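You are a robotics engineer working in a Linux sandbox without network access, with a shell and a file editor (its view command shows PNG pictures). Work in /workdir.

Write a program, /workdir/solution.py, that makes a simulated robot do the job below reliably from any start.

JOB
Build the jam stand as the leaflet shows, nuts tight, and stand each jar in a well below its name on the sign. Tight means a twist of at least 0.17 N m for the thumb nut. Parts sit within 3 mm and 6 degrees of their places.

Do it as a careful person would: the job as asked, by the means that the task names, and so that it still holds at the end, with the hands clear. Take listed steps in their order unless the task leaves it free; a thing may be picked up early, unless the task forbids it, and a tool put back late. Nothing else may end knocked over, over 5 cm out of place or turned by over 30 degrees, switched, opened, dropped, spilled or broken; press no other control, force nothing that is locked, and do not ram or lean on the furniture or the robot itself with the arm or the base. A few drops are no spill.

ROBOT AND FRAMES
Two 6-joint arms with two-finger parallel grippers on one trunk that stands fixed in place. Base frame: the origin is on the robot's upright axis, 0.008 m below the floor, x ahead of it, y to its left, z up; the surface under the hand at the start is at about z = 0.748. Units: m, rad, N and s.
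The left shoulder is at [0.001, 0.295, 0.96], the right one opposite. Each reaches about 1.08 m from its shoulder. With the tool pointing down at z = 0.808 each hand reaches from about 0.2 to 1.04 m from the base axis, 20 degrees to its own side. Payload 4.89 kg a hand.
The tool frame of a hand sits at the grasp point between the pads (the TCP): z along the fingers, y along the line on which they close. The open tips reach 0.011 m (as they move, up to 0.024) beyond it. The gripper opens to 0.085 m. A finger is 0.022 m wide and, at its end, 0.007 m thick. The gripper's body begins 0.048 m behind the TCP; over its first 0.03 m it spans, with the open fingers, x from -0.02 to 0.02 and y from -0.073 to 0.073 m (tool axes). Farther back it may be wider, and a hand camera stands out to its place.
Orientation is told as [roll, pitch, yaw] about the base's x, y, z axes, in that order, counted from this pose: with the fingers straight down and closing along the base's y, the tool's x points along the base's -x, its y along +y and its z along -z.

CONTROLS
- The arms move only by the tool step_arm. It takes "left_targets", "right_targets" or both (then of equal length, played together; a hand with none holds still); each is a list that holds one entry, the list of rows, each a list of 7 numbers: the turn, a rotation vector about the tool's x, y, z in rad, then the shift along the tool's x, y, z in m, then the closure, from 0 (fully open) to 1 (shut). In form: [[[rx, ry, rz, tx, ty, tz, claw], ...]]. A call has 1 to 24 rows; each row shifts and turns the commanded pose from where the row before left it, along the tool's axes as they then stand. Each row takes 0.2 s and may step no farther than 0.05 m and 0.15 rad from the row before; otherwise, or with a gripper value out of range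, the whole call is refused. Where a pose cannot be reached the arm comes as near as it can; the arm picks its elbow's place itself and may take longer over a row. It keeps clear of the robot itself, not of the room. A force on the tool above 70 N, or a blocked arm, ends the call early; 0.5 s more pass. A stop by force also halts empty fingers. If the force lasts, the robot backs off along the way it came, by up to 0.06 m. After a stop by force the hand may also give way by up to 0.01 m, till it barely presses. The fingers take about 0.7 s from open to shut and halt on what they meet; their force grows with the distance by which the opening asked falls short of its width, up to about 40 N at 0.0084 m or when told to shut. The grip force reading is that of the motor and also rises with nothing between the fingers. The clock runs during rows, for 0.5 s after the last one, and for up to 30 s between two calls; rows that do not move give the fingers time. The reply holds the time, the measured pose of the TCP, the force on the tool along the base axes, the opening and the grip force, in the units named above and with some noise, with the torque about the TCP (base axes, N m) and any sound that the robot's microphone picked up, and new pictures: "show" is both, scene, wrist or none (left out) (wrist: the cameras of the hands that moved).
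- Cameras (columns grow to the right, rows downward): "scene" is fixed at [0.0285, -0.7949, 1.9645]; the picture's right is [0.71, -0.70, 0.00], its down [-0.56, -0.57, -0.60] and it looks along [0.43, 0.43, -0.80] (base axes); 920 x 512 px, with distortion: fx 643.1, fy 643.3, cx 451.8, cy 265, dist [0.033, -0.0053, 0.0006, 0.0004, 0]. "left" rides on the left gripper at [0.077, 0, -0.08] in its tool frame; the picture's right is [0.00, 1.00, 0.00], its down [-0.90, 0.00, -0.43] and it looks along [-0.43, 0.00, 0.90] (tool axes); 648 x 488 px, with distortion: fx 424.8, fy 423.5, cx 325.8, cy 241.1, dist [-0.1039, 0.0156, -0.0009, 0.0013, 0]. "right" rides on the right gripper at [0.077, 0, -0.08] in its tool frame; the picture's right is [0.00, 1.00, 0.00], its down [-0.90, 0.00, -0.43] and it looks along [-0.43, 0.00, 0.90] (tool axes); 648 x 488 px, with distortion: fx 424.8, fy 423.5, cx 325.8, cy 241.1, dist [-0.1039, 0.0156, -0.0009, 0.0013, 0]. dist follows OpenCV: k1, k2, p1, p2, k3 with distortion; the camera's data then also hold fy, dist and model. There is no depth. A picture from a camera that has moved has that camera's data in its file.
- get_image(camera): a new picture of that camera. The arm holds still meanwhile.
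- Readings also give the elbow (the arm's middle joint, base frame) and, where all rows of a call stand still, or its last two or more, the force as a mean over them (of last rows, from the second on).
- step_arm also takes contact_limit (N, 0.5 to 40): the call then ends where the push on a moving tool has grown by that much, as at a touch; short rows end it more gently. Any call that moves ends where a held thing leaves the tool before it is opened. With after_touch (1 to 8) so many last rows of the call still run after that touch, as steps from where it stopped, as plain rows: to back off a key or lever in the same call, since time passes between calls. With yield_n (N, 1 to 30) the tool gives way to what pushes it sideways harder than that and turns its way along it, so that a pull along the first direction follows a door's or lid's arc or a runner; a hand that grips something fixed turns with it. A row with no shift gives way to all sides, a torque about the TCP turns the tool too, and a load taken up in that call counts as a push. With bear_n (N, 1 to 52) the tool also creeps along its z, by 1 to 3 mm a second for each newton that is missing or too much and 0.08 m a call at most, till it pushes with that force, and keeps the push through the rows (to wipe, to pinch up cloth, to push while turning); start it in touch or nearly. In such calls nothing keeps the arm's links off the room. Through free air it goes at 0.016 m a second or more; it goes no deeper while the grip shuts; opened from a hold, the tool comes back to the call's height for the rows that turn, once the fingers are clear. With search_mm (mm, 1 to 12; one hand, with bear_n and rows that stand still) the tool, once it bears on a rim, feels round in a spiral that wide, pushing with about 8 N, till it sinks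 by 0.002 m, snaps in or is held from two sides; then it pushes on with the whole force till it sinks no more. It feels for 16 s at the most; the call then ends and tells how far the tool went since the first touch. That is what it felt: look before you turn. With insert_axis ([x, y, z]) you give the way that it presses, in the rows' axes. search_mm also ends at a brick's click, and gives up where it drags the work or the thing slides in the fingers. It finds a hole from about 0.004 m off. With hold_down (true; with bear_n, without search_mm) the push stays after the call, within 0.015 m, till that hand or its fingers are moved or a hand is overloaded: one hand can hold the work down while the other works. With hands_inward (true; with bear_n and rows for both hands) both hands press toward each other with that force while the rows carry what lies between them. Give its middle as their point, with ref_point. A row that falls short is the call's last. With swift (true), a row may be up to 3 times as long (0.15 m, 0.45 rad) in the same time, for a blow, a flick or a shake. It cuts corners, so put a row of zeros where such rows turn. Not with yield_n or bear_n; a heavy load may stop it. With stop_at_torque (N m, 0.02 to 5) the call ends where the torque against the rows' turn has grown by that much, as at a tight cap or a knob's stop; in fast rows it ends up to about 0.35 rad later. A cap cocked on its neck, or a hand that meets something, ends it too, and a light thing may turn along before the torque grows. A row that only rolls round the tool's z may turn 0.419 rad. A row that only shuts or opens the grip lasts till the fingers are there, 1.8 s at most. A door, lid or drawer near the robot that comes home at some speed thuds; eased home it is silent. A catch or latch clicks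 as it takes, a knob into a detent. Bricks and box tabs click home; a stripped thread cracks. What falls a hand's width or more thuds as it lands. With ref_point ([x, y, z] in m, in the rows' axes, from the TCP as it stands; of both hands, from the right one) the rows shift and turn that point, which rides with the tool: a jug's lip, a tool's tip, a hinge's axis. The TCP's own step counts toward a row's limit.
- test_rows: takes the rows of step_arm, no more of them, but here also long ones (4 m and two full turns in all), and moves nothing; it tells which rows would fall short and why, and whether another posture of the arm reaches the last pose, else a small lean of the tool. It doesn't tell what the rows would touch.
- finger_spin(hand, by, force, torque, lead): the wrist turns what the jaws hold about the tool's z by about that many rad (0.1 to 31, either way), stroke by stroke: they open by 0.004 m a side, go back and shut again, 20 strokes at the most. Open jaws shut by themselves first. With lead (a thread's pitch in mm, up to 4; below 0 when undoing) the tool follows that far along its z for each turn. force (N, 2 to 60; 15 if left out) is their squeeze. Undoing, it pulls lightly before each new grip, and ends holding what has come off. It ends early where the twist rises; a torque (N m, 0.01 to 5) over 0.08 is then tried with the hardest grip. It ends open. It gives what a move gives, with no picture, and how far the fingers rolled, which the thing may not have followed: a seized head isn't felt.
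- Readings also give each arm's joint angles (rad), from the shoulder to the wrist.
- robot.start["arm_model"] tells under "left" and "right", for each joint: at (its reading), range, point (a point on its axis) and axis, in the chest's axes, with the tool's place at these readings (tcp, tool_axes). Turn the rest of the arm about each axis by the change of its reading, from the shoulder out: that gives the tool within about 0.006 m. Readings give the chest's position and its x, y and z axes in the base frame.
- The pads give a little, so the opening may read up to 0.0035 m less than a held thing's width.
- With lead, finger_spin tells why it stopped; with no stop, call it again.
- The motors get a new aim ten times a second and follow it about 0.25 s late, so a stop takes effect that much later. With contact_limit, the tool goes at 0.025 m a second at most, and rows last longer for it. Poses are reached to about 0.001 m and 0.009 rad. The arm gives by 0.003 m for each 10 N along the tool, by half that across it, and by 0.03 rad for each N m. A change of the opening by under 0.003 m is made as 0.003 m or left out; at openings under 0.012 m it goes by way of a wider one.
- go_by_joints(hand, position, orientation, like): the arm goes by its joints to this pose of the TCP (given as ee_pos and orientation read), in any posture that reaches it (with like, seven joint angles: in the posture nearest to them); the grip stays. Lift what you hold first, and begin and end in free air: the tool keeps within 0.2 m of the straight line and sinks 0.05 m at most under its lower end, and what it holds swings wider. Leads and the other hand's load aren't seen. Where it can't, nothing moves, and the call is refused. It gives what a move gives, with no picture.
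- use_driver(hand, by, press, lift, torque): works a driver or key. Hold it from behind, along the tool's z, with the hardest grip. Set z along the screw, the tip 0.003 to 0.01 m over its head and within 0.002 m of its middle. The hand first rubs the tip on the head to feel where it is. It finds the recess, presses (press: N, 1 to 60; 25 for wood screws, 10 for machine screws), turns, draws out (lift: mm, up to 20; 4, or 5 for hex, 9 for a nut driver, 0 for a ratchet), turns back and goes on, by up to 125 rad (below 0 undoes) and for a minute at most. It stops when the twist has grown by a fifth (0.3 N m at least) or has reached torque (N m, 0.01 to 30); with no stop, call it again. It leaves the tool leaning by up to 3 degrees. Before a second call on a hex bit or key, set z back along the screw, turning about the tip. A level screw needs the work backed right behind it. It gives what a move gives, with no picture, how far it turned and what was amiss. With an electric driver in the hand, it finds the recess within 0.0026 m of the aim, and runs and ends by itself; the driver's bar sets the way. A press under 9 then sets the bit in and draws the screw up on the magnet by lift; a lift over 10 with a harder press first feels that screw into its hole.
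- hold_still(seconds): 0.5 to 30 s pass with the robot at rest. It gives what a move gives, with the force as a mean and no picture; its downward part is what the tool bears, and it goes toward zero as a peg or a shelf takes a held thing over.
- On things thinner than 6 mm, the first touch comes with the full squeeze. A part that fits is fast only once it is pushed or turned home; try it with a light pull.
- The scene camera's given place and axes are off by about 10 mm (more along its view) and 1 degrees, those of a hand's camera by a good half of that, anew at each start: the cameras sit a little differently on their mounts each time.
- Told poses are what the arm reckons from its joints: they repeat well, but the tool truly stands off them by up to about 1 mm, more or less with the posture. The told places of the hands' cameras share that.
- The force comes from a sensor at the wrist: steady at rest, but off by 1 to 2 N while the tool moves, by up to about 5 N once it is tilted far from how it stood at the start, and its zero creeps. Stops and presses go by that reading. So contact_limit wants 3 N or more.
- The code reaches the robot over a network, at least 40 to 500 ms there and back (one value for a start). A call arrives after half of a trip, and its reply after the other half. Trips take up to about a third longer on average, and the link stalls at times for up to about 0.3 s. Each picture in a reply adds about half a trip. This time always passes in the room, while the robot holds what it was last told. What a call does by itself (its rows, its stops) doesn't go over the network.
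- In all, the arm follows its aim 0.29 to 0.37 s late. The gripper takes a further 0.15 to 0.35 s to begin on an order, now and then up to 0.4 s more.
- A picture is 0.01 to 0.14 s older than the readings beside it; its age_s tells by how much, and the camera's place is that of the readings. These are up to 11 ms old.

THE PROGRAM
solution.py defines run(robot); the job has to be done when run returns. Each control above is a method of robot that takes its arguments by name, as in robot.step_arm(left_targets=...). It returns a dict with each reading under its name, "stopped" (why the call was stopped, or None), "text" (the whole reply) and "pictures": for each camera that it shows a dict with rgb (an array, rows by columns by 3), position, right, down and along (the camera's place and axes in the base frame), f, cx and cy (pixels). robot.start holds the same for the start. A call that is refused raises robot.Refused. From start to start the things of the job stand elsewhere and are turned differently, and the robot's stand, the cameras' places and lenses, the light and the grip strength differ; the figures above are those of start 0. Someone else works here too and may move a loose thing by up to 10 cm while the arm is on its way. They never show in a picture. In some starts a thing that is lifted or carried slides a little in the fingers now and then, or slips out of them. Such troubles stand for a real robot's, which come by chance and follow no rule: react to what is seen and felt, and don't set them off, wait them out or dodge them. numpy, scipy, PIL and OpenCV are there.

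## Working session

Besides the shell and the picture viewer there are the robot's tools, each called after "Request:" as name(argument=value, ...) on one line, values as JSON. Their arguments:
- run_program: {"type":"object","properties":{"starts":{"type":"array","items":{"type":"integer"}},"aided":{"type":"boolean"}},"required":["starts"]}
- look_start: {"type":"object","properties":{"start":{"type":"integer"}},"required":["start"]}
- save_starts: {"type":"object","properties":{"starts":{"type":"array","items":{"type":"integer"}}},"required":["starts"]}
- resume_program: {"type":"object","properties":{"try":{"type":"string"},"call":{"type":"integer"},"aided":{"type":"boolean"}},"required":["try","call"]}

Start 0 reads:
time: 0.0
left_ee_pos: [0.5593, 0.0373, 1.0849]
left_orientation: [0.0, 0.0, 0.0]
left_contact_force: [0.0, 0.0, 0.0]
left_moment: [0.0, 0.0, 0.0]
left_opening: 0.0851
left_grip_force: 0.0
left_joint angles: [0.44, 0.297, 0.0, 1.374, 1.67, 1.571, 0.438]
left_elbow: [0.17, 0.3609, 1.366]
right_ee_pos: [0.5863, -0.4062, 1.0255]
right_orientation: [0.0, 0.0, -0.002]
right_contact_force: [0.0, 0.0, 0.0]
right_moment: [0.0, 0.0, 0.0]
right_opening: 0.0851
right_grip_force: 0.0
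right_joint angles: [-0.23, 0.082, 0.0, 1.789, 1.873, 1.571, -0.23]
right_elbow: [0.095, -0.4209, 1.384]
chest position: [-0.0001, 0.0001, 0.96]
chest axes: [[1.0, -0.0003, 0.0], [0.0003, 1.0, 0.0], [0.0, 0.0, 1.0]]
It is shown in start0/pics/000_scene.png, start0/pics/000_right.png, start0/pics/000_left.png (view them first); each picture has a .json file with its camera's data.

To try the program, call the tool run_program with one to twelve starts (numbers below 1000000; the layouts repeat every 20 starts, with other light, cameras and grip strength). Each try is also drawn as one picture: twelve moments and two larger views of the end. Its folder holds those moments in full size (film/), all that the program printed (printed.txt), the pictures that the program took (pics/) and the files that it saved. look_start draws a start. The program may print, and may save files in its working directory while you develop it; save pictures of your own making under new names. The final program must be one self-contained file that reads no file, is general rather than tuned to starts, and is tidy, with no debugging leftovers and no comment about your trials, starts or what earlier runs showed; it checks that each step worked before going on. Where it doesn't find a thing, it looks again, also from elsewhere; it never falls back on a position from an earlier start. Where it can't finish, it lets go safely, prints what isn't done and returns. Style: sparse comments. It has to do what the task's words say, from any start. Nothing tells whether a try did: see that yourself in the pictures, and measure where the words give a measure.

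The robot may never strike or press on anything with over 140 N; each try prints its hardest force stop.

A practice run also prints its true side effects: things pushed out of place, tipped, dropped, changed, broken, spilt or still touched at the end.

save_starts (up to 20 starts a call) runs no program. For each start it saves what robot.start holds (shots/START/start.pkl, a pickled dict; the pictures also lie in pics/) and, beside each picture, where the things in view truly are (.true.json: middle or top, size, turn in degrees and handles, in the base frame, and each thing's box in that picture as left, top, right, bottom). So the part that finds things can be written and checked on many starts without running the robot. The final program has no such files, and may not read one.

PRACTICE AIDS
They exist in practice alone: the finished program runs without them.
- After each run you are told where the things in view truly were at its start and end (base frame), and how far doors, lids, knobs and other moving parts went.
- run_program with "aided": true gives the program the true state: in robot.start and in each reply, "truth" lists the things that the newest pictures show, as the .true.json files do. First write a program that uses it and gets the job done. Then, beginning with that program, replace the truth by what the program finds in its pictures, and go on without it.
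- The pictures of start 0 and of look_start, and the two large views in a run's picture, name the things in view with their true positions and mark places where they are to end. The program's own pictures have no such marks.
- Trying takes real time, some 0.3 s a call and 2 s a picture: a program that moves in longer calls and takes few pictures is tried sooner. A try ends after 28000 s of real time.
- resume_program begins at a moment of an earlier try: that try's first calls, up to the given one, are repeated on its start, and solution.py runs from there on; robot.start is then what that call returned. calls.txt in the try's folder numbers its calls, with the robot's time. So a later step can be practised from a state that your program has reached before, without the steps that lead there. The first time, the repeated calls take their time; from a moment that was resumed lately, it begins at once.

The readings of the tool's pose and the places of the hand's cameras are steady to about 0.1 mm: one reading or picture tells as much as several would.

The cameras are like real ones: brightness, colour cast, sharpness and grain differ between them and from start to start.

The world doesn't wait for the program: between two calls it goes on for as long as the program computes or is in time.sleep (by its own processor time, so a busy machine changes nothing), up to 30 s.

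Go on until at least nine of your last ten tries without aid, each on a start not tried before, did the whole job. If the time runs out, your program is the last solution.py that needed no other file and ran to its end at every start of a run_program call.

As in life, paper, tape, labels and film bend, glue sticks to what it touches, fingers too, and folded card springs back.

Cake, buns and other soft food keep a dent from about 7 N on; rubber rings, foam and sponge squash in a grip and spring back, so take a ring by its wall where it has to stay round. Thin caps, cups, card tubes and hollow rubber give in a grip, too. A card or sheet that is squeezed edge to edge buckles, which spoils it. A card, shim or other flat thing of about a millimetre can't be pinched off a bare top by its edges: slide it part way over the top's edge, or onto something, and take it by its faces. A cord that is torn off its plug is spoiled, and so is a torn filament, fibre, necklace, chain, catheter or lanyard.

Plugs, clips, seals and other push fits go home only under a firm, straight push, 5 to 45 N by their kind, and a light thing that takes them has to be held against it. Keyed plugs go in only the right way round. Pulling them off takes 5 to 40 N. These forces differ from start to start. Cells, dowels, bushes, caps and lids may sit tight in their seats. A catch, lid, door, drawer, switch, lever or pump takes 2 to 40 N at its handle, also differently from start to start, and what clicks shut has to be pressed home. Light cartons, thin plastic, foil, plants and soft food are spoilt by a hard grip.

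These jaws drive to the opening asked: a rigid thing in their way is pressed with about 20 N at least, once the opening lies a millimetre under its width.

```bash
cd /workdir; ls -laR . | head -50; cat start0/pics/*.json; nproc; free -g; python3 -c "import cv2, scipy, numpy; print(cv2.__version__, scipy.__version__, numpy.__version__)"; pip list 2>/dev/null
```

```text
.:
total 16
drwxr-xr-x  4 agent agent 4096 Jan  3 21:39 .
drwxr-xr-x 22 root  root  4096 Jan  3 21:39 ..
drwxr-xr-x  2 agent agent 4096 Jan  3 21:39 pics
drwxr-xr-x  3 agent agent 4096 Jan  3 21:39 start0

./pics:
total 8
drwxr-xr-x 2 agent agent 4096 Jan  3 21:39 .
drwxr-xr-x 4 agent agent 4096 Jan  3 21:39 ..

./start0:
total 12
drwxr-xr-x 3 agent agent 4096 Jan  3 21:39 .
drwxr-xr-x 4 agent agent 4096 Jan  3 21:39 ..
drwxr-xr-x 2 agent agent 4096 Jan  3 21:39 pics

./start0/pics:
total 1580
drwxr-xr-x 2 agent agent   4096 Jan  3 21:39 .
drwxr-xr-x 3 agent agent   4096 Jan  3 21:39 ..
-rw-r--r-- 1 agent agent    271 Jan  1  1970 000_left.json
-rw-r--r-- 1 agent agent 436568 Jan  1  1970 000_left.png
-rw-r--r-- 1 agent agent    275 Jan  1  1970 000_right.json
-rw-r--r-- 1 agent agent 467993 Jan  1  1970 000_right.png
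-rw-r--r-- 1 agent agent    275 Jan  1  1970 000_scene.json
-rw-r--r-- 1 agent agent 686826 Jan  1  1970 000_scene.png
{"position": [0.4816, 0.0376, 1.1653], "right": [0.0003, 1.0, 0.0013], "down": [0.903, -0.0008, 0.4296], "along": [0.4296, 0.001, -0.903], "f": 424.8, "cx": 325.8, "cy": 241.1, "fy": 423.5, "dist": [-0.1039, 0.0156, -0.0009, 0.0013, 0], "model": "radial", "age_s": 0.028}{"position": [0.5086, -0.4068, 1.1056], "right": [0.0006, 1.0, 0.0013], "down": [0.9027, -0.0011, 0.4304], "along": [0.4304, 0.0009, -0.9027], "f": 424.8, "cx": 325.8, "cy": 241.1, "fy": 423.5, "dist": [-0.1039, 0.0156, -0.0009, 0.0013, 0], "model": "radial", "age_s": 0.027}{"position": [0.0285, -0.7949, 1.9645], "right": [0.7099, -0.7043, 0.0], "down": [-0.561, -0.5654, -0.6047], "along": [0.4259, 0.4292, -0.7965], "f": 643.1, "cx": 451.8, "cy": 265.0, "fy": 643.3, "dist": [0.033, -0.0053, 0.0006, 0.0004, 0], "model": "radial", "age_s": 0.125}2
               total        used        free      shared  buff/cache   available
Mem:               3           0           3           0           0           3
Swap:              0           0           0
4.12.0 1.16.1 2.3.5
```

View /workdir/start0/pics/000_scene.png

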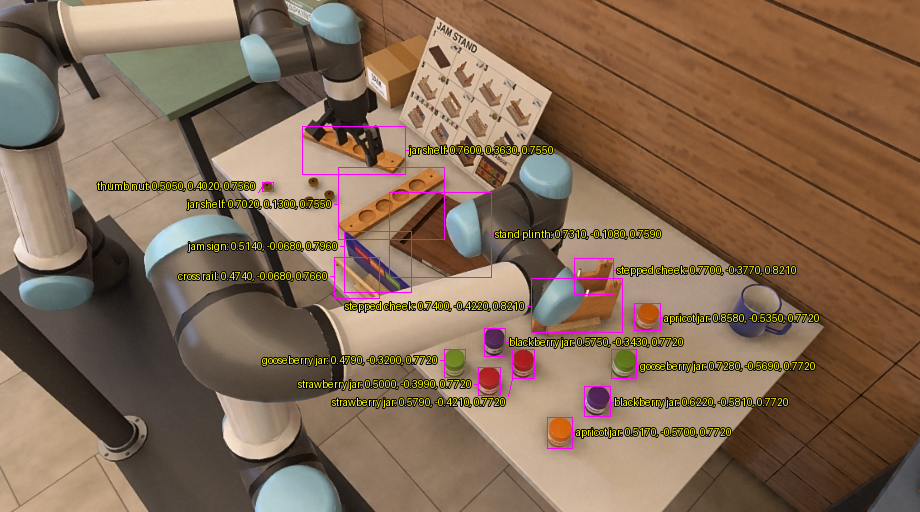

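View /workdir/start0/pics/000_right.png

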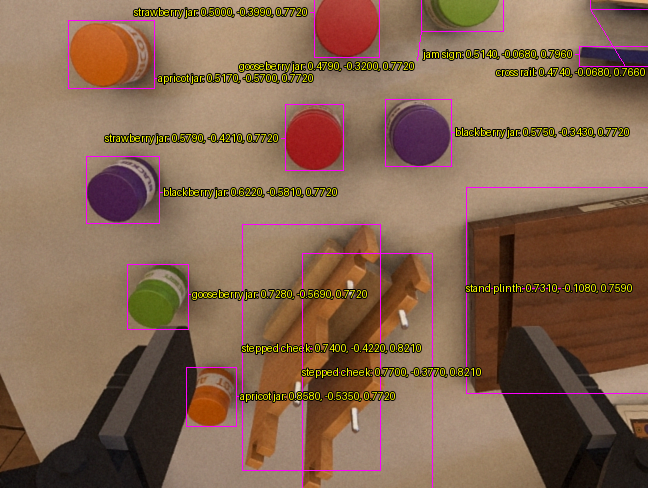

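View /workdir/start0/pics/000_left.png

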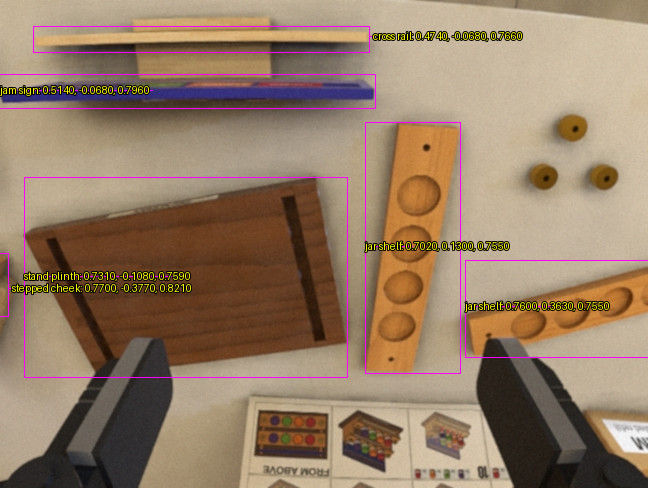

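Request:
save_starts(starts=[0,1,2,3,4,5,6,7,8,9,10,11,12,13,14,15,16,17,18,19])

```text
shots/0: start.pkl, pics/000_scene.true.json, pics/000_right.true.json, pics/000_left.true.json
shots/1: start.pkl, pics/000_scene.true.json, pics/000_right.true.json, pics/000_left.true.json
shots/2: start.pkl, pics/000_scene.true.json, pics/000_right.true.json, pics/000_left.true.json
shots/3: start.pkl, pics/000_scene.true.json, pics/000_right.true.json, pics/000_left.true.json
shots/4: start.pkl, pics/000_scene.true.json, pics/000_right.true.json, pics/000_left.true.json
shots/5: start.pkl, pics/000_scene.true.json, pics/000_right.true.json, pics/000_left.true.json
shots/6: start.pkl, pics/000_scene.true.json, pics/000_right.true.json, pics/000_left.true.json
shots/7: start.pkl, pics/000_scene.true.json, pics/000_right.true.json, pics/000_left.true.json
shots/8: start.pkl, pics/000_scene.true.json, pics/000_right.true.json, pics/000_left.true.json
shots/9: start.pkl, pics/000_scene.true.json, pics/000_right.true.json, pics/000_left.true.json
shots/10: start.pkl, pics/000_scene.true.json, pics/000_right.true.json, pics/000_left.true.json
shots/11: start.pkl, pics/000_scene.true.json, pics/000_right.true.json, pics/000_left.true.json
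shots/12: start.pkl, pics/000_scene.true.json, pics/000_right.true.json, pics/000_left.true.json
shots/13: start.pkl, pics/000_scene.true.json, pics/000_right.true.json, pics/000_left.true.json
shots/14: start.pkl, pics/000_scene.true.json, pics/000_right.true.json, pics/000_left.true.json
shots/15: start.pkl, pics/000_scene.true.json, pics/000_right.true.json, pics/000_left.true.json
shots/16: start.pkl, pics/000_scene.true.json, pics/000_right.true.json, pics/000_left.true.json
shots/17: start.pkl, pics/000_scene.true.json, pics/000_right.true.json, pics/000_left.true.json
shots/18: start.pkl, pics/000_scene.true.json, pics/000_right.true.json, pics/000_left.true.json
shots/19: start.pkl, pics/000_scene.true.json, pics/000_right.true.json, pics/000_left.true.json
```

```bash
cd /workdir; ls -R shots/0; cat shots/0/pics/*scene.true.json; python3 -c "
import pickle
d=pickle.load(open('shots/0/start.pkl','rb'))
for k,v in d.items():
    if k!='pictures': print(k,v)
"
```

```text
shots/0:
pics
start.pkl

shots/0/pics:
000_left.json
000_left.png
000_left.true.json
000_right.json
000_right.png
000_right.true.json
000_scene.json
000_scene.png
000_scene.true.json
{"time_s": 0.0, "things": [{"name": "stand plinth", "centre": [0.731, -0.108, 0.759], "size": [0.32, 0.2, 0.02], "yaw": -80.0, "tilt": 0, "foot_top_z": [0.749, 0.769], "box": [389, 192, 491, 277]}, {"name": "stepped cheek", "centre": [0.74, -0.422, 0.821], "size": [0.012, 0.18, 0.135], "yaw": -123.0, "tilt": 0, "foot_top_z": [0.753, 0.888], "box": [531, 278, 622, 332]}, {"name": "stepped cheek", "centre": [0.77, -0.377, 0.821], "size": [0.012, 0.18, 0.135], "yaw": -123.0, "tilt": 0, "foot_top_z": [0.753, 0.888], "box": [574, 258, 613, 294]}, {"name": "cross rail", "centre": [0.474, -0.068, 0.766], "size": [0.288, 0.008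, 0.026], "yaw": -91.0, "tilt": 0, "foot_top_z": [0.753, 0.779], "box": [334, 257, 379, 298]}, {"name": "jam sign", "centre": [0.514, -0.068, 0.796], "size": [0.288, 0.008, 0.085], "yaw": -91.0, "tilt": 0, "foot_top_z": [0.753, 0.838], "box": [344, 231, 411, 292]}, {"name": "jar shelf", "centre": [0.702, 0.13, 0.755], "size": [0.3, 0.058, 0.014], "yaw": -3.0, "tilt": 0, "foot_top_z": [0.748, 0.762], "box": [338, 167, 444, 239]}, {"name": "jar shelf", "centre": [0.76, 0.363, 0.755], "size": [0.3, 0.058, 0.014], "yaw": 106.0, "tilt": 0, "foot_top_z": [0.748, 0.762], "box": [302, 126, 405, 174]}, {"name": "gooseberry jar", "centre": [0.479, -0.32, 0.772], "size": [0.043, 0.043, 0.048], "yaw": 98.0, "tilt": 0, "foot_top_z": [0.748, 0.796], "box": [444, 349, 465, 377]}, {"name": "apricot jar", "centre": [0.517, -0.57, 0.772], "size": [0.043, 0.043, 0.048], "yaw": 154.0, "tilt": 0, "foot_top_z": [0.748, 0.796], "box": [547, 417, 572, 448]}, {"name": "strawberry jar", "centre": [0.5, -0.399, 0.772], "size": [0.043, 0.043, 0.048], "yaw": -168.0, "tilt": 0, "foot_top_z": [0.748, 0.796], "box": [478, 367, 500, 395]}, {"name": "blackberry jar", "centre": [0.575, -0.343, 0.772], "size": [0.043, 0.043, 0.048], "yaw": 24.0, "tilt": 0, "foot_top_z": [0.748, 0.796], "box": [484, 328, 505, 356]}, {"name": "blackberry jar", "centre": [0.622, -0.581, 0.772], "size": [0.043, 0.043, 0.048], "yaw": -113.0, "tilt": 0, "foot_top_z": [0.748, 0.796], "box": [584, 386, 610, 416]}, {"name": "strawberry jar", "centre": [0.579, -0.421, 0.772], "size": [0.043, 0.043, 0.048], "yaw": -55.0, "tilt": 0, "foot_top_z": [0.748, 0.796], "box": [512, 349, 534, 378]}, {"name": "apricot jar", "centre": [0.858, -0.535, 0.772], "size": [0.043, 0.043, 0.048], "yaw": 174.0, "tilt": 0, "foot_top_z": [0.748, 0.796], "box":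 [634, 303, 660, 330]}, {"name": "gooseberry jar", "centre": [0.728, -0.569, 0.772], "size": [0.043, 0.043, 0.048], "yaw": 174.0, "tilt": 0, "foot_top_z": [0.748, 0.796], "box": [611, 349, 636, 378]}, {"name": "thumb nut", "centre": [0.505, 0.402, 0.756], "size": [0.025, 0.025, 0.016], "yaw": 73.0, "tilt": 0, "foot_top_z": [0.748, 0.764], "box": [262, 182, 273, 191]}]}stopped None
text time: 0.0
left_ee_pos: [0.5593, 0.0373, 1.0849]
left_orientation: [0.0, 0.0, 0.0]
left_contact_force: [0.0, 0.0, 0.0]
left_moment: [0.0, 0.0, 0.0]
left_opening: 0.0851
left_grip_force: 0.0
left_joint angles: [0.44, 0.297, 0.0, 1.374, 1.67, 1.571, 0.438]
left_elbow: [0.17, 0.3609, 1.366]
right_ee_pos: [0.5863, -0.4062, 1.0255]
right_orientation: [0.0, 0.0, -0.002]
right_contact_force: [0.0, 0.0, 0.0]
right_moment: [0.0, 0.0, 0.0]
right_opening: 0.0851
right_grip_force: 0.0
right_joint angles: [-0.23, 0.082, 0.0, 1.789, 1.873, 1.571, -0.23]
right_elbow: [0.095, -0.4209, 1.384]
chest position: [-0.0001, 0.0001, 0.96]
chest axes: [[1.0, -0.0003, 0.0], [0.0003, 1.0, 0.0], [0.0, 0.0, 1.0]]
time 0.0
left_ee_pos [0.5593, 0.0373, 1.0849]
left_orientation [0.0, 0.0, 0.0]
left_contact_force [0.0, 0.0, 0.0]
left_moment [0.0, 0.0, 0.0]
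left_opening 0.0851
left_grip_force 0.0
left_joint angles [0.44, 0.297, 0.0, 1.374, 1.67, 1.571, 0.438]
left_elbow [0.17, 0.3609, 1.366]
right_ee_pos [0.5863, -0.4062, 1.0255]
right_orientation [0.0, 0.0, -0.002]
right_contact_force [0.0, 0.0, 0.0]
right_moment [0.0, 0.0, 0.0]
right_opening 0.0851
right_grip_force 0.0
right_joint angles [-0.23, 0.082, 0.0, 1.789, 1.873, 1.571, -0.23]
right_elbow [0.095, -0.4209, 1.384]
chest position [-0.0001, 0.0001, 0.96]
chest axes [[1.0, -0.0003, 0.0], [0.0003, 1.0, 0.0], [0.0, 0.0, 1.0]]
arm_model {'left': {'at': [0.43912, 0.2974, 0.0, 1.37375, 1.67098, 1.57045, 0.43878], 'range': [[-2.96706, 2.96706], [-1.65806, 1.95477], [0.0, 0.0], [0.03491, 2.86234], [-1.15192, 4.76475], [-2.96706, 2.96706], [-3.05433, 3.05433]], 'point': [[0.06, 0.42, 0.0], [0.0013, 0.2951, 0.0], [0.0013, 0.2951, 0.0], [0.1698, 0.3607, 0.4063], [0.5228, 0.1949, 0.3671], [0.4688, 0.0799, 0.3671], [0.5592, 0.0374, 0.267]], 'axis': [[0.0, 0.0, -1.0], [0.4252, 0.9051, 0.0], [0.0, 0.0, 0.0], [0.4252, 0.9051, 0.0], [-0.4252, -0.9051, 0.0], [0.9051, -0.4252, -0.0003], [0.0004, 0.0001, 1.0]], 'slides': [False, False, False, False, False, False, False], 'tcp': [0.5592, 0.0374, 0.125], 'tool_axes': [[-1.0, 0.0005, 0.0004], [0.0005, 1.0, -0.0001], [-0.0004, -0.0001, -1.0]]}, 'right': {'at': [-0.23056, 0.08221, 0.0, 1.78984, 1.87256, 1.57062, -0.22969], 'range': [[-2.96706, 2.96706], [-1.65806, 1.95477], [0.0, 0.0], [0.03491, 2.86234], [-1.15192, 4.76475], [-2.96706, 2.96706], [-3.05433, 3.05433]], 'point': [[0.06, -0.42, 0.0], [0.0915, -0.2857, 0.0], [0.0915, -0.2857, 0.0], [0.0956, -0.4212, 0.4236], [0.46, -0.5067, 0.3073], [0.489, -0.3831, 0.3073], [0.5864, -0.4059, 0.2073]], 'axis': [[0.0, 0.0, 1.0], [0.2285, 0.9735, 0.0], [0.0, 0.0, 0.0], [0.2285, 0.9735, 0.0], [-0.2285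, -0.9735, 0.0], [-0.9735, 0.2285, -0.0005], [0.0005, 0.0, -1.0]], 'slides': [False, False, False, False, False, False, False], 'tcp': [0.5865, -0.4059, 0.0653], 'tool_axes': [[-1.0, 0.0008, -0.0005], [0.0008, 1.0, 0.0], [0.0005, 0.0, -1.0]]}}
```

```bash
cd /workdir; cat > /tmp/tab.py <<'E'
import json,pickle
for s in range(20):
    th={}
    for c in ['scene','left','right']:
        for t in json.load(open(f'shots/{s}/pics/000_{c}.true.json'))['things']:
            th[(t['name'],tuple(t['centre']))]=t
    d=pickle.load(open(f'shots/{s}/start.pkl','rb'))
    print('START',s,d['left_ee_pos'],d['right_ee_pos'],d['pictures']['scene']['position'], d['chest position'])
    js=[]
    for k,t in sorted(th.items()):
        if t['name'].endswith(' jar'): js.append(t['name'][0]+str(t['centre'][:2]));continue
        print('  ',t['name'],t['centre'],t['size'],t['yaw'],{k:v for k,v in t.items() if k not in ('name','centre','size','yaw','tilt','foot_top_z','box')} or '')
    print('   ',' '.join(js))
E
python3 /tmp/tab.py
```

```text
START 0 [0.5593, 0.0373, 1.0849] [0.5863, -0.4062, 1.0255] [ 0.0285 -0.7949  1.9645] [-0.0001, 0.0001, 0.96]
   cross rail [0.474, -0.068, 0.766] [0.288, 0.008, 0.026] -91.0 
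   jam sign [0.514, -0.068, 0.796] [0.288, 0.008, 0.085] -91.0 
   jar shelf [0.702, 0.13, 0.755] [0.3, 0.058, 0.014] -3.0 
   jar shelf [0.76, 0.363, 0.755] [0.3, 0.058, 0.014] 106.0 
   stand plinth [0.731, -0.108, 0.759] [0.32, 0.2, 0.02] -80.0 
   stepped cheek [0.74, -0.422, 0.821] [0.012, 0.18, 0.135] -123.0 
   stepped cheek [0.77, -0.377, 0.821] [0.012, 0.18, 0.135] -123.0 
   thumb nut [0.505, 0.402, 0.756] [0.025, 0.025, 0.016] 73.0 
    a[0.517, -0.57] a[0.858, -0.535] b[0.575, -0.343] b[0.622, -0.581] g[0.479, -0.32] g[0.728, -0.569] s[0.5, -0.399] s[0.579, -0.421]
START 1 [0.5602, -0.0042, 1.081] [0.5815, -0.4457, 1.0919] [-0.1619  0.8961  2.0407] [-0.0001, -0.0001, 0.9601]
   cross rail [0.597, -0.135, 0.768] [0.288, 0.008, 0.026] -108.0 
   jam sign [0.635, -0.147, 0.797] [0.288, 0.008, 0.085] -108.0 
   jar shelf [0.794, 0.058, 0.757] [0.3, 0.058, 0.014] -8.0 
   jar shelf [0.806, 0.143, 0.757] [0.3, 0.058, 0.014] -6.0 
   stand plinth [0.822, -0.193, 0.76] [0.32, 0.2, 0.02] -105.0 
   stepped cheek [0.786, -0.437, 0.822] [0.012, 0.18, 0.135] -84.0 
   stepped cheek [0.792, -0.49, 0.822] [0.012, 0.18, 0.135] -84.0 
   thumb nut [0.607, 0.082, 0.758] [0.025, 0.025, 0.016] -130.0 
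    a[0.575, -0.615] a[0.732, -0.608] b[0.638, -0.339] b[0.644, -0.452] g[0.564, -0.405] g[0.967, -0.585] s[0.554, -0.533] s[0.734, -0.695]
START 2 [0.6635, 0.2689, 1.0839] [0.6196, -0.261, 1.041] [ 0.636  -0.8696  1.4352] [0.0, 0.0002, 0.9599]
   cross rail [0.639, -0.016, 0.761] [0.288, 0.008, 0.026] -81.0 
   jam sign [0.678, -0.01, 0.791] [0.288, 0.008, 0.085] -81.0 
   jar shelf [0.766, 0.205, 0.75] [0.3, 0.058, 0.014] 1.0 
   jar shelf [0.874, 0.315, 0.75] [0.3, 0.058, 0.014] -5.0 
   stand plinth [0.852, -0.008, 0.753] [0.32, 0.2, 0.02] -91.0 
   stepped cheek [0.88, -0.248, 0.816] [0.012, 0.18, 0.135] -87.0 
   stepped cheek [0.883, -0.302, 0.816] [0.012, 0.18, 0.135] -87.0 
   thumb nut [0.999, 0.224, 0.751] [0.025, 0.025, 0.016] -24.0 
    a[0.669, -0.26] a[1.065, -0.374] b[0.75, -0.247] b[0.823, -0.527] g[0.874, -0.396] g[1.113, -0.296] s[0.706, -0.427] s[0.802, -0.412]
START 3 [0.6655, 0.1996, 1.0423] [0.5376, -0.2628, 1.0172] [-0.236  -0.8463  2.131 ] [-0.0, 0.0, 0.9602]
   cross rail [0.541, 0.0, 0.755] [0.288, 0.008, 0.026] -85.0 
   jam sign [0.58, 0.004, 0.784] [0.288, 0.008, 0.085] -85.0 
   jar shelf [0.666, 0.328, 0.744] [0.3, 0.058, 0.014] -1.0 
   jar shelf [0.689, 0.208, 0.744] [0.3, 0.058, 0.014] -4.0 
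   stand plinth [0.743, -0.017, 0.747] [0.32, 0.2, 0.02] -90.0 
   stepped cheek [0.767, -0.276, 0.809] [0.012, 0.18, 0.135] -90.0 
   stepped cheek [0.767, -0.222, 0.809] [0.012, 0.18, 0.135] -90.0 
   thumb nut [0.625, 0.486, 0.745] [0.025, 0.025, 0.016] 104.0 
    a[0.586, -0.284] a[0.86, -0.397] b[0.481, -0.421] b[0.711, -0.346] g[0.53, -0.201] g[0.685, -0.442] s[0.581, -0.456] s[0.616, -0.373]
START 4 [0.5429, 0.2406, 1.0863] [0.5682, -0.225, 1.0912] [0.3595 0.9099 1.595 ] [0.0001, 0.0001, 0.96]
   cross rail [0.625, 0.138, 0.76] [0.288, 0.008, 0.026] -84.0 
   jam sign [0.665, 0.143, 0.79] [0.288, 0.008, 0.085] -84.0 
   jar shelf [0.783, 0.387, 0.749] [0.3, 0.058, 0.014] 7.0 
   jar shelf [0.812, 0.629, 0.749] [0.3, 0.058, 0.014] -109.0 
   stand plinth [0.837, 0.158, 0.752] [0.32, 0.2, 0.02] 80.0 
   stepped cheek [0.797, -0.103, 0.815] [0.012, 0.18, 0.135] -75.0 
   stepped cheek [0.81, -0.155, 0.815] [0.012, 0.18, 0.135] -75.0 
   thumb nut [0.657, 0.582, 0.75] [0.025, 0.025, 0.016] -65.0 
    a[0.783, -0.364] a[0.799, -0.273] b[0.598, 0.025] b[0.607, -0.134] g[0.678, -0.053] g[0.951, -0.256] s[0.655, -0.27] s[1.037, -0.051]
START 5 [0.5556, 0.0736, 1.0343] [0.5706, -0.4803, 1.081] [-0.2434 -0.9056  1.5658] [0.0001, -0.0001, 0.9601]
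   cross rail [0.632, -0.185, 0.757] [0.288, 0.008, 0.026] -89.0 
   jam sign [0.672, -0.184, 0.787] [0.288, 0.008, 0.085] -89.0 
   jar shelf [0.744, 0.155, 0.746] [0.3, 0.058, 0.014] -4.0 
   jar shelf [0.778, 0.059, 0.746] [0.3, 0.058, 0.014] -6.0 
   stand plinth [0.829, -0.188, 0.749] [0.32, 0.2, 0.02] -99.0 
   stepped cheek [0.854, -0.443, 0.812] [0.012, 0.18, 0.135] -88.0 
   stepped cheek [0.856, -0.497, 0.812] [0.012, 0.18, 0.135] -88.0 
   thumb nut [0.699, 0.234, 0.747] [0.025, 0.025, 0.016] 65.0 
    a[0.562, -0.387] a[0.693, -0.571] b[0.561, -0.521] b[0.642, -0.428] g[0.53, -0.303] g[0.892, -0.593] s[0.609, -0.642] s[0.681, -0.659]
START 6 [0.6472, 0.2593, 1.0904] [0.5313, -0.1778, 1.0957] [0.1818 0.942  1.2172] [0.0001, 0.0001, 0.9599]
   cross rail [0.504, 0.096, 0.759] [0.288, 0.008, 0.026] -84.0 
   jam sign [0.598, 0.079, 0.794] [0.288, 0.008, 0.085] -89.0 
   jar shelf [0.654, 0.529, 0.753] [0.3, 0.058, 0.014] -15.0 
   jar shelf [0.717, 0.387, 0.753] [0.3, 0.058, 0.014] 10.0 
   stand plinth [0.783, 0.061, 0.756] [0.32, 0.2, 0.02] -86.0 
   stepped cheek [0.879, -0.165, 0.819] [0.012, 0.18, 0.135] -59.0 
   stepped cheek [0.907, -0.211, 0.819] [0.012, 0.18, 0.135] -59.0 
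   thumb nut [0.856, 0.277, 0.754] [0.025, 0.025, 0.016] -32.0 
    a[0.555, -0.22] a[0.674, -0.43] b[0.685, -0.151] b[0.889, -0.39] g[0.646, -0.31] g[0.784, -0.343] s[0.566, -0.362] s[0.627, -0.236]
START 7 [0.598, 0.1265, 1.0069] [0.5308, -0.3459, 1.0424] [0.1034 0.6649 1.438 ] [0.0, -0.0, 0.9598]
   cross rail [0.52, -0.066, 0.758] [0.288, 0.008, 0.026] -91.0 
   jam sign [0.56, -0.067, 0.788] [0.288, 0.008, 0.085] -91.0 
   jar shelf [0.643, 0.241, 0.747] [0.3, 0.058, 0.014] -2.0 
   jar shelf [0.729, 0.151, 0.747] [0.3, 0.058, 0.014] -4.0 
   stand plinth [0.745, -0.078, 0.751] [0.32, 0.2, 0.02] -99.0 
   stepped cheek [0.804, -0.354, 0.813] [0.012, 0.18, 0.135] -96.0 
   stepped cheek [0.81, -0.301, 0.813] [0.012, 0.18, 0.135] -96.0 
   thumb nut [0.57, 0.354, 0.748] [0.025, 0.025, 0.016] 0.0 
    a[0.448, -0.313] a[0.664, -0.31] b[0.455, -0.17] b[0.854, -0.482] g[0.535, -0.297] g[0.612, -0.399] s[0.504, -0.422] s[0.667, -0.571]
START 8 [0.5161, 0.3489, 0.9957] [0.5424, -0.1431, 1.0645] [0.5302 0.9803 1.5048] [0.0001, 0.0001, 0.9601]
   cross rail [0.52, 0.13, 0.762] [0.288, 0.008, 0.026] -82.0 
   jam sign [0.559, 0.135, 0.792] [0.288, 0.008, 0.085] -82.0 
   jar shelf [0.637, 0.38, 0.751] [0.3, 0.058, 0.014] 8.0 
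   jar shelf [0.654, 0.467, 0.751] [0.3, 0.058, 0.014] 7.0 
   stand plinth [0.736, 0.155, 0.755] [0.32, 0.2, 0.02] -80.0 
   stepped cheek [0.798, -0.047, 0.817] [0.012, 0.18, 0.135] -80.0 
   stepped cheek [0.807, -0.1, 0.817] [0.012, 0.18, 0.135] -80.0 
   thumb nut [0.527, 0.665, 0.752] [0.025, 0.025, 0.016] -176.0 
    a[0.804, -0.225] a[0.978, -0.088] b[0.582, -0.08] b[0.662, -0.066] g[0.646, -0.189] g[0.773, -0.317] s[0.586, -0.236] s[0.953, -0.243]
START 9 [0.5309, 0.1794, 1.0689] [0.5057, -0.2415, 1.0329] [ 0.3975 -0.8122  1.94  ] [-0.0, -0.0, 0.96]
   cross rail [0.647, 0.018, 0.76] [0.288, 0.008, 0.026] -87.0 
   jam sign [0.687, 0.021, 0.789] [0.288, 0.008, 0.085] -87.0 
   jar shelf [0.774, 0.329, 0.749] [0.3, 0.058, 0.014] -1.0 
   jar shelf [0.776, 0.234, 0.749] [0.3, 0.058, 0.014] 0.0 
   stand plinth [0.854, 0.006, 0.752] [0.32, 0.2, 0.02] -89.0 
   stepped cheek [0.901, -0.273, 0.814] [0.012, 0.18, 0.135] -95.0 
   stepped cheek [0.906, -0.219, 0.814] [0.012, 0.18, 0.135] -95.0 
   thumb nut [0.837, 0.435, 0.75] [0.025, 0.025, 0.016] 64.0 
    a[0.777, -0.349] a[0.921, -0.438] b[0.684, -0.256] b[1.054, -0.322] g[0.607, -0.211] g[0.885, -0.346] s[0.615, -0.399] s[0.719, -0.471]
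START 10 [0.6856, 0.4199, 1.0093] [0.5456, -0.129, 1.0264] [0.1692 0.8177 1.4021] [0.0, 0.0001, 0.9599]
   cross rail [0.612, 0.154, 0.75] [0.288, 0.008, 0.026] -79.0 
   jam sign [0.652, 0.161, 0.779] [0.288, 0.008, 0.085] -79.0 
   jar shelf [0.716, 0.4, 0.739] [0.3, 0.058, 0.014] 6.0 
   jar shelf [0.738, 0.48, 0.739] [0.3, 0.058, 0.014] 6.0 
   stand plinth [0.819, 0.174, 0.742] [0.32, 0.2, 0.02] -90.0 
   stepped cheek [0.934, -0.064, 0.804] [0.012, 0.18, 0.135] -75.0 
   stepped cheek [0.948, -0.116, 0.804] [0.012, 0.18, 0.135] -75.0 
   thumb nut [0.641, 0.596, 0.74] [0.025, 0.025, 0.016] 58.0 
    a[0.705, -0.18] a[0.985, -0.198] b[0.645, -0.035] b[0.829, -0.277] g[0.648, -0.104] g[0.904, -0.313] s[0.678, -0.254] s[0.729, -0.074]
START 11 [0.554, 0.0846, 1.0804] [0.5253, -0.3785, 1.0456] [0.2116 0.583  1.9301] [0.0, 0.0001, 0.96]
   cross rail [0.504, -0.124, 0.755] [0.288, 0.008, 0.026] -88.0 
   jam sign [0.544, -0.123, 0.784] [0.288, 0.008, 0.085] -88.0 
   jar shelf [0.669, 0.075, 0.744] [0.3, 0.058, 0.014] -7.0 
   jar shelf [0.749, 0.179, 0.744] [0.3, 0.058, 0.014] -7.0 
   stand plinth [0.731, -0.156, 0.747] [0.32, 0.2, 0.02] -92.0 
   stepped cheek [0.719, -0.437, 0.809] [0.012, 0.18, 0.135] -109.0 
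   stepped cheek [0.737, -0.386, 0.809] [0.012, 0.18, 0.135] -109.0 
   thumb nut [0.86, 0.249, 0.745] [0.025, 0.025, 0.016] 154.0 
    a[0.512, -0.397] a[0.685, -0.638] b[0.438, -0.385] b[0.545, -0.534] g[0.466, -0.317] g[0.884, -0.542] s[0.444, -0.554] s[0.48, -0.631]
START 12 [0.6667, 0.3944, 1.0284] [0.7079, -0.2804, 1.0188] [0.2553 0.875  1.4237] [-0.0001, 0.0, 0.96]
   cross rail [0.617, 0.106, 0.763] [0.288, 0.008, 0.026] -95.0 
   jam sign [0.657, 0.103, 0.792] [0.288, 0.008, 0.085] -95.0 
   jar shelf [0.752, 0.425, 0.752] [0.3, 0.058, 0.014] 1.0 
   jar shelf [0.786, 0.316, 0.752] [0.3, 0.058, 0.014] -5.0 
   stand plinth [0.836, 0.087, 0.755] [0.32, 0.2, 0.02] -85.0 
   stepped cheek [0.801, -0.17, 0.817] [0.012, 0.18, 0.135] -74.0 
   stepped cheek [0.816, -0.222, 0.817] [0.012, 0.18, 0.135] -74.0 
   thumb nut [0.773, 0.584, 0.753] [0.025, 0.025, 0.016] -61.0 
    a[0.642, -0.371] a[0.902, -0.379] b[0.653, -0.246] b[0.828, -0.308] g[0.663, -0.129] g[0.99, -0.129] s[0.583, -0.272] s[0.726, -0.34]
START 13 [0.6107, 0.167, 1.0421] [0.645, -0.3081, 1.0253] [0.2333 0.787  1.9597] [-0.0001, 0.0001, 0.96]
   cross rail [0.489, -0.09, 0.764] [0.288, 0.008, 0.026] -86.0 
   jam sign [0.529, -0.087, 0.793] [0.288, 0.008, 0.085] -86.0 
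   jar shelf [0.599, 0.203, 0.753] [0.3, 0.058, 0.014] 6.0 
   jar shelf [0.608, 0.295, 0.753] [0.3, 0.058, 0.014] 0.0 
   stand plinth [0.701, -0.023, 0.756] [0.32, 0.2, 0.02] -91.0 
   stepped cheek [0.694, -0.246, 0.818] [0.012, 0.18, 0.135] -77.0 
   stepped cheek [0.706, -0.299, 0.818] [0.012, 0.18, 0.135] -77.0 
   thumb nut [0.634, 0.436, 0.754] [0.025, 0.025, 0.016] 96.0 
    a[0.439, -0.191] a[0.686, -0.373] b[0.589, -0.523] b[0.612, -0.41] g[0.448, -0.277] g[0.852, -0.384] s[0.508, -0.368] s[0.719, -0.512]
START 14 [0.595, 0.0479, 1.0235] [0.6379, -0.4116, 1.0072] [0.2663 1.0381 1.6325] [-0.0001, 0.0, 0.96]
   cross rail [0.656, -0.041, 0.758] [0.288, 0.008, 0.026] -93.0 
   jam sign [0.696, -0.043, 0.787] [0.288, 0.008, 0.085] -93.0 
   jar shelf [0.809, 0.231, 0.747] [0.3, 0.058, 0.014] 17.0 
   jar shelf [0.875, 0.48, 0.747] [0.3, 0.058, 0.014] 3.0 
   stand plinth [0.854, -0.034, 0.75] [0.32, 0.2, 0.02] -95.0 
   stepped cheek [0.912, -0.289, 0.812] [0.012, 0.18, 0.135] -83.0 
   stepped cheek [0.918, -0.343, 0.812] [0.012, 0.18, 0.135] -83.0 
   thumb nut [0.601, 0.301, 0.748] [0.025, 0.025, 0.016] 117.0 
    a[0.773, -0.407] a[0.853, -0.507] b[0.673, -0.537] b[0.731, -0.281] g[0.702, -0.365] g[0.946, -0.479] s[0.611, -0.422] s[0.764, -0.531]
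START 15 [0.649, 0.2438, 1.0368] [0.6101, -0.3106, 0.9823] [0.1513 0.9665 2.2024] [-0.0002, 0.0, 0.9599]
   cross rail [0.557, -0.031, 0.759] [0.288, 0.008, 0.026] -82.0 
   jam sign [0.596, -0.026, 0.789] [0.288, 0.008, 0.085] -82.0 
   jar shelf [0.714, 0.183, 0.748] [0.3, 0.058, 0.014] -5.0 
   jar shelf [0.751, 0.265, 0.748] [0.3, 0.058, 0.014] -2.0 
   stand plinth [0.775, -0.063, 0.752] [0.32, 0.2, 0.02] -89.0 
   stepped cheek [0.762, -0.346, 0.814] [0.012, 0.18, 0.135] -90.0 
   stepped cheek [0.762, -0.292, 0.814] [0.012, 0.18, 0.135] -90.0 
   thumb nut [0.531, 0.244, 0.749] [0.025, 0.025, 0.016] 121.0 
    a[0.632, -0.402] a[0.748, -0.425] b[0.507, -0.529] b[0.606, -0.262] g[0.537, -0.211] g[0.899, -0.456] s[0.524, -0.332] s[0.676, -0.483]
START 16 [0.5473, 0.122, 1.0347] [0.6372, -0.4585, 1.0304] [ 0.3884 -0.1324  1.9063] [0.0, 0.0002, 0.96]
   cross rail [0.575, -0.039, 0.768] [0.288, 0.008, 0.026] -88.0 
   jam sign [0.615, -0.037, 0.797] [0.288, 0.008, 0.085] -88.0 
   jar shelf [0.732, 0.177, 0.757] [0.3, 0.058, 0.014] 2.0 
   jar shelf [0.765, 0.322, 0.757] [0.3, 0.058, 0.014] -5.0 
   stand plinth [0.754, -0.045, 0.76] [0.32, 0.2, 0.02] -93.0 
   stepped cheek [0.751, -0.312, 0.822] [0.012, 0.18, 0.135] -92.0 
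   stepped cheek [0.753, -0.258, 0.822] [0.012, 0.18, 0.135] -92.0 
   thumb nut [0.536, 0.297, 0.758] [0.025, 0.025, 0.016] -38.0 
    a[0.624, -0.396] a[0.91, -0.278] b[0.533, -0.475] b[0.565, -0.231] g[0.545, -0.313] g[0.761, -0.401] s[0.708, -0.504] s[0.879, -0.512]
START 17 [0.6262, 0.3078, 0.9826] [0.6445, -0.3069, 1.0304] [0.1296 1.0036 1.9168] [-0.0001, -0.0001, 0.9601]
   cross rail [0.502, 0.032, 0.75] [0.288, 0.008, 0.026] -88.0 
   jam sign [0.542, 0.034, 0.78] [0.288, 0.008, 0.085] -88.0 
   jar shelf [0.51, 0.521, 0.739] [0.3, 0.058, 0.014] 100.0 
   jar shelf [0.611, 0.299, 0.739] [0.3, 0.058, 0.014] 1.0 
   stand plinth [0.702, 0.089, 0.742] [0.32, 0.2, 0.02] -91.0 
   stepped cheek [0.75, -0.148, 0.805] [0.012, 0.18, 0.135] -73.0 
   stepped cheek [0.765, -0.2, 0.805] [0.012, 0.18, 0.135] -73.0 
   thumb nut [0.647, 0.466, 0.74] [0.025, 0.025, 0.016] 78.0 
    a[0.615, -0.365] a[0.707, -0.283] b[0.432, -0.225] b[0.49, -0.39] g[0.43, 0.015] g[0.839, -0.381] s[0.487, -0.309] s[0.558, -0.259]
START 18 [0.5513, 0.2671, 1.047] [0.6844, -0.2507, 1.0007] [-0.0351  1.0764  1.6025] [-0.0001, 0.0001, 0.96]
   cross rail [0.605, 0.081, 0.762] [0.288, 0.008, 0.026] -90.0 
   jam sign [0.645, 0.081, 0.792] [0.288, 0.008, 0.085] -90.0 
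   jar shelf [0.737, 0.296, 0.751] [0.3, 0.058, 0.014] 3.0 
   jar shelf [0.851, 0.544, 0.751] [0.3, 0.058, 0.014] -93.0 
   stand plinth [0.815, 0.078, 0.754] [0.32, 0.2, 0.02] -95.0 
   stepped cheek [0.84, -0.139, 0.817] [0.012, 0.18, 0.135] -85.0 
   stepped cheek [0.845, -0.193, 0.817] [0.012, 0.18, 0.135] -85.0 
   thumb nut [0.667, 0.512, 0.752] [0.025, 0.025, 0.016] 165.0 
    a[0.633, -0.264] a[0.906, -0.263] b[0.631, -0.146] b[1.06, -0.225] g[0.719, -0.402] g[0.85, -0.362] s[0.645, -0.351] s[0.736, -0.251]
START 19 [0.5483, 0.1146, 1.0403] [0.5892, -0.5334, 1.0179] [ 0.231  -0.2516  1.8309] [-0.0001, 0.0001, 0.9598]
   cross rail [0.492, -0.04, 0.766] [0.288, 0.008, 0.026] -103.0 
   jam sign [0.531, -0.049, 0.796] [0.288, 0.008, 0.085] -103.0 
   jar shelf [0.682, 0.134, 0.755] [0.3, 0.058, 0.014] -7.0 
   jar shelf [0.714, 0.238, 0.755] [0.3, 0.058, 0.014] -7.0 
   stand plinth [0.704, -0.089, 0.758] [0.32, 0.2, 0.02] -106.0 
   stepped cheek [0.633, -0.359, 0.821] [0.012, 0.18, 0.135] -102.0 
   stepped cheek [0.644, -0.307, 0.821] [0.012, 0.18, 0.135] -102.0 
   thumb nut [0.771, 0.38, 0.756] [0.025, 0.025, 0.016] 99.0 
    a[0.597, -0.566] a[0.84, -0.511] b[0.467, -0.266] b[0.656, -0.489] g[0.515, -0.472] g[0.827, -0.373] s[0.447, -0.428] s[0.486, -0.351]
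```

```bash
cd /workdir; python3 -c "
import cv2,numpy as np
ims=[cv2.imread(f'shots/{s}/pics/000_scene.png') for s in range(1,7)]
cv2.imwrite('/tmp/m.png',np.vstack([np.hstack(ims[i:i+2]) for i in (0,2,4)]))
"
```

```text
(no output)
```

View /tmp/m.png

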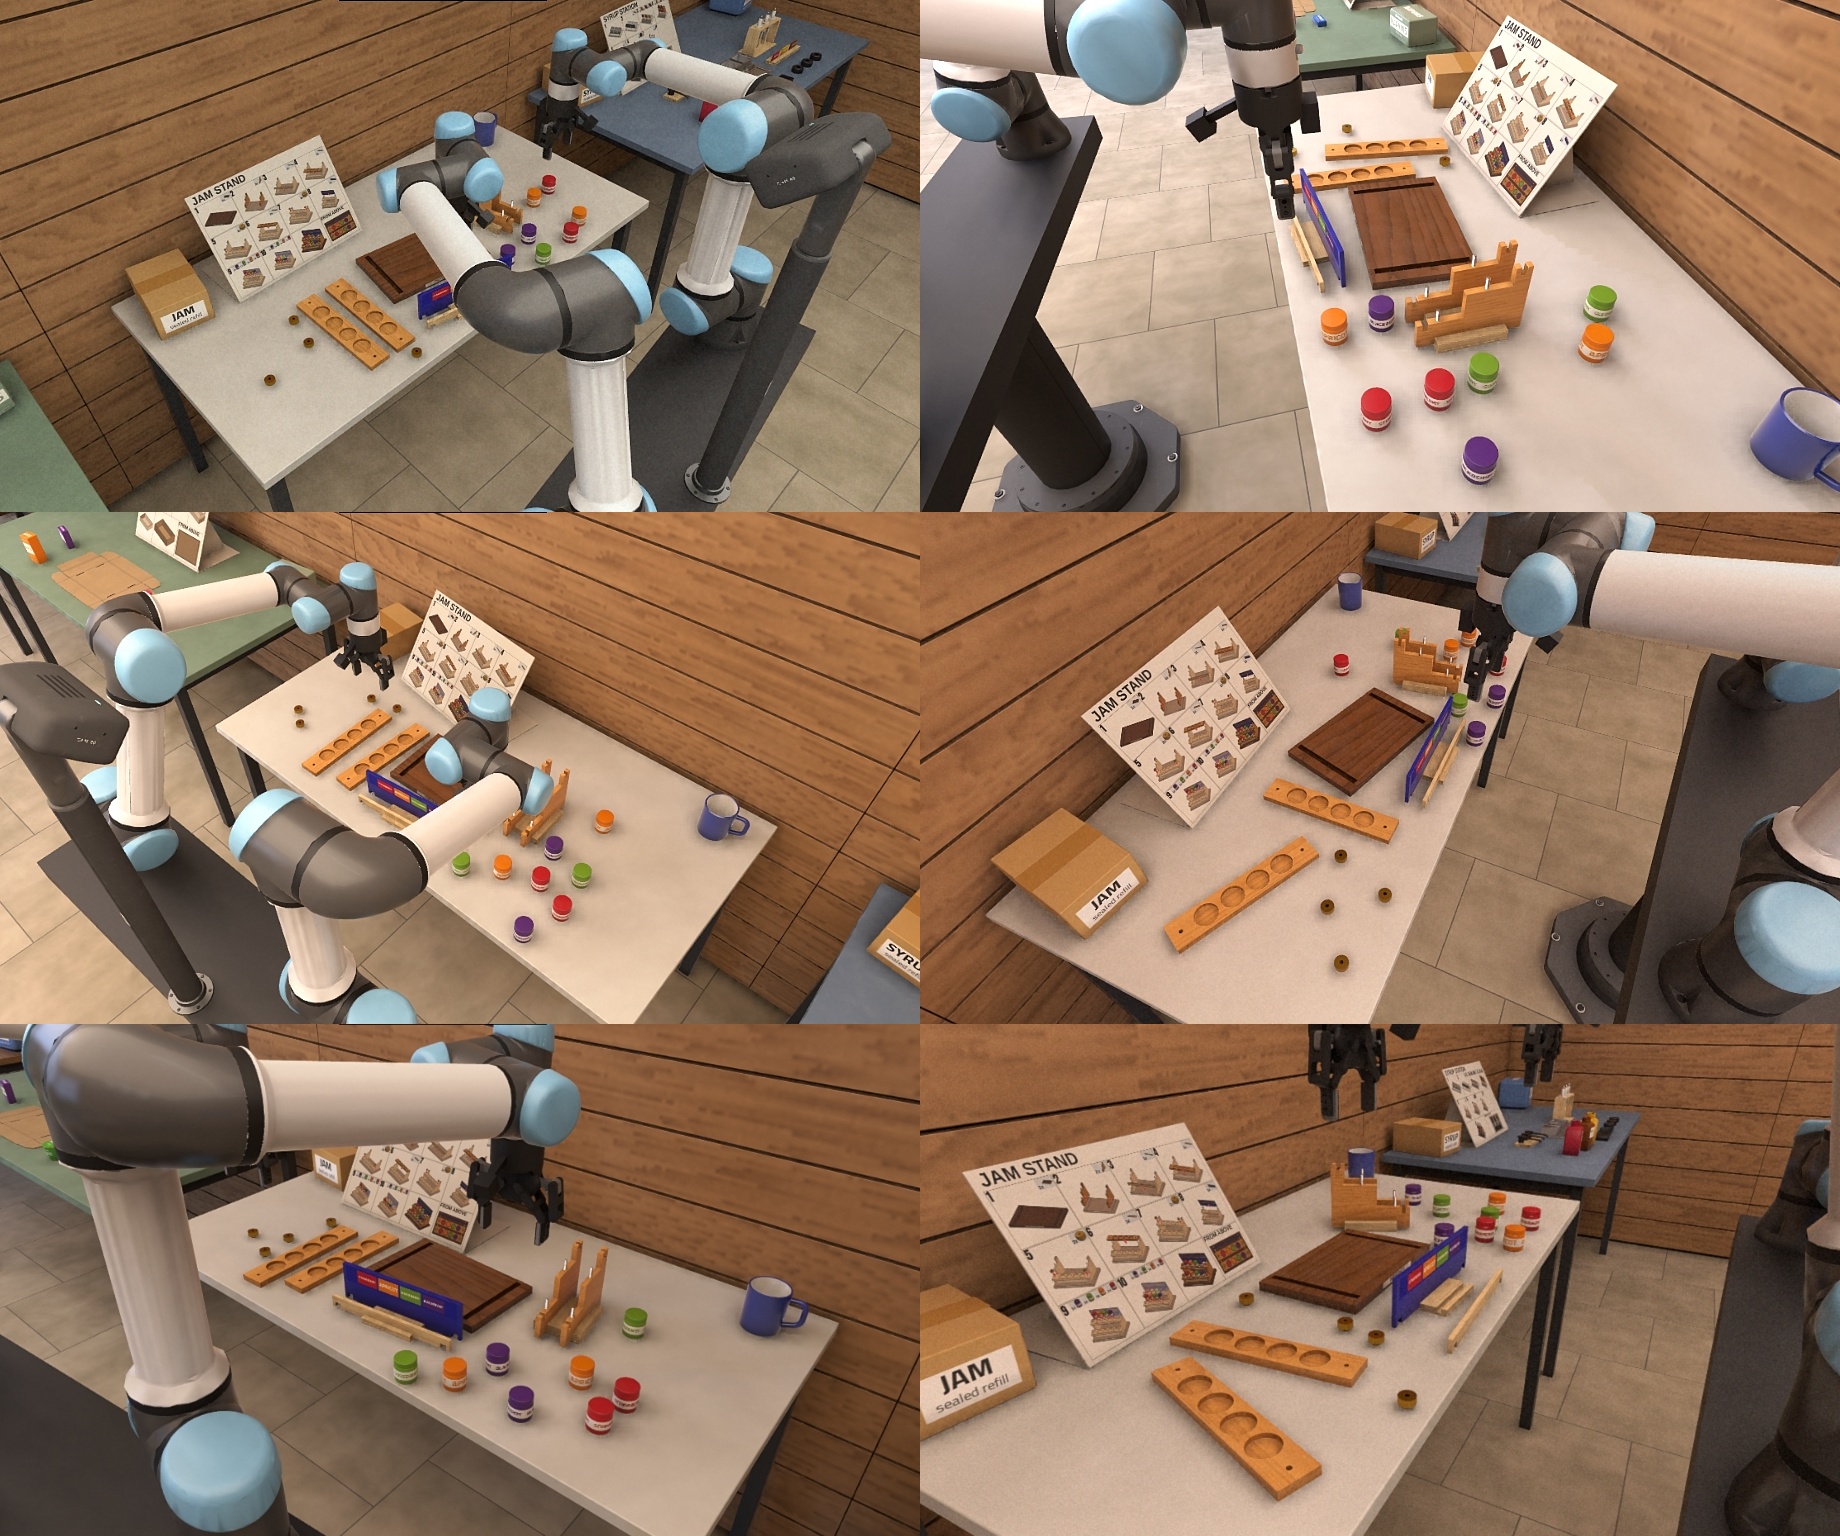

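```bash
cd /workdir; python3 -c "
import cv2,numpy as np
ims=[cv2.imread(f'shots/{s}/pics/000_scene.png') for s in range(7,13)]
cv2.imwrite('/tmp/m.png',np.vstack([np.hstack(ims[i:i+2]) for i in (0,2,4)]))
ims=[cv2.imread(f'shots/{s}/pics/000_scene.png') for s in (13,15,16,17,18,19)]
cv2.imwrite('/tmp/m2.png',np.vstack([np.hstack(ims[i:i+2]) for i in (0,2,4)]))
"
```

```text
(no output)
```

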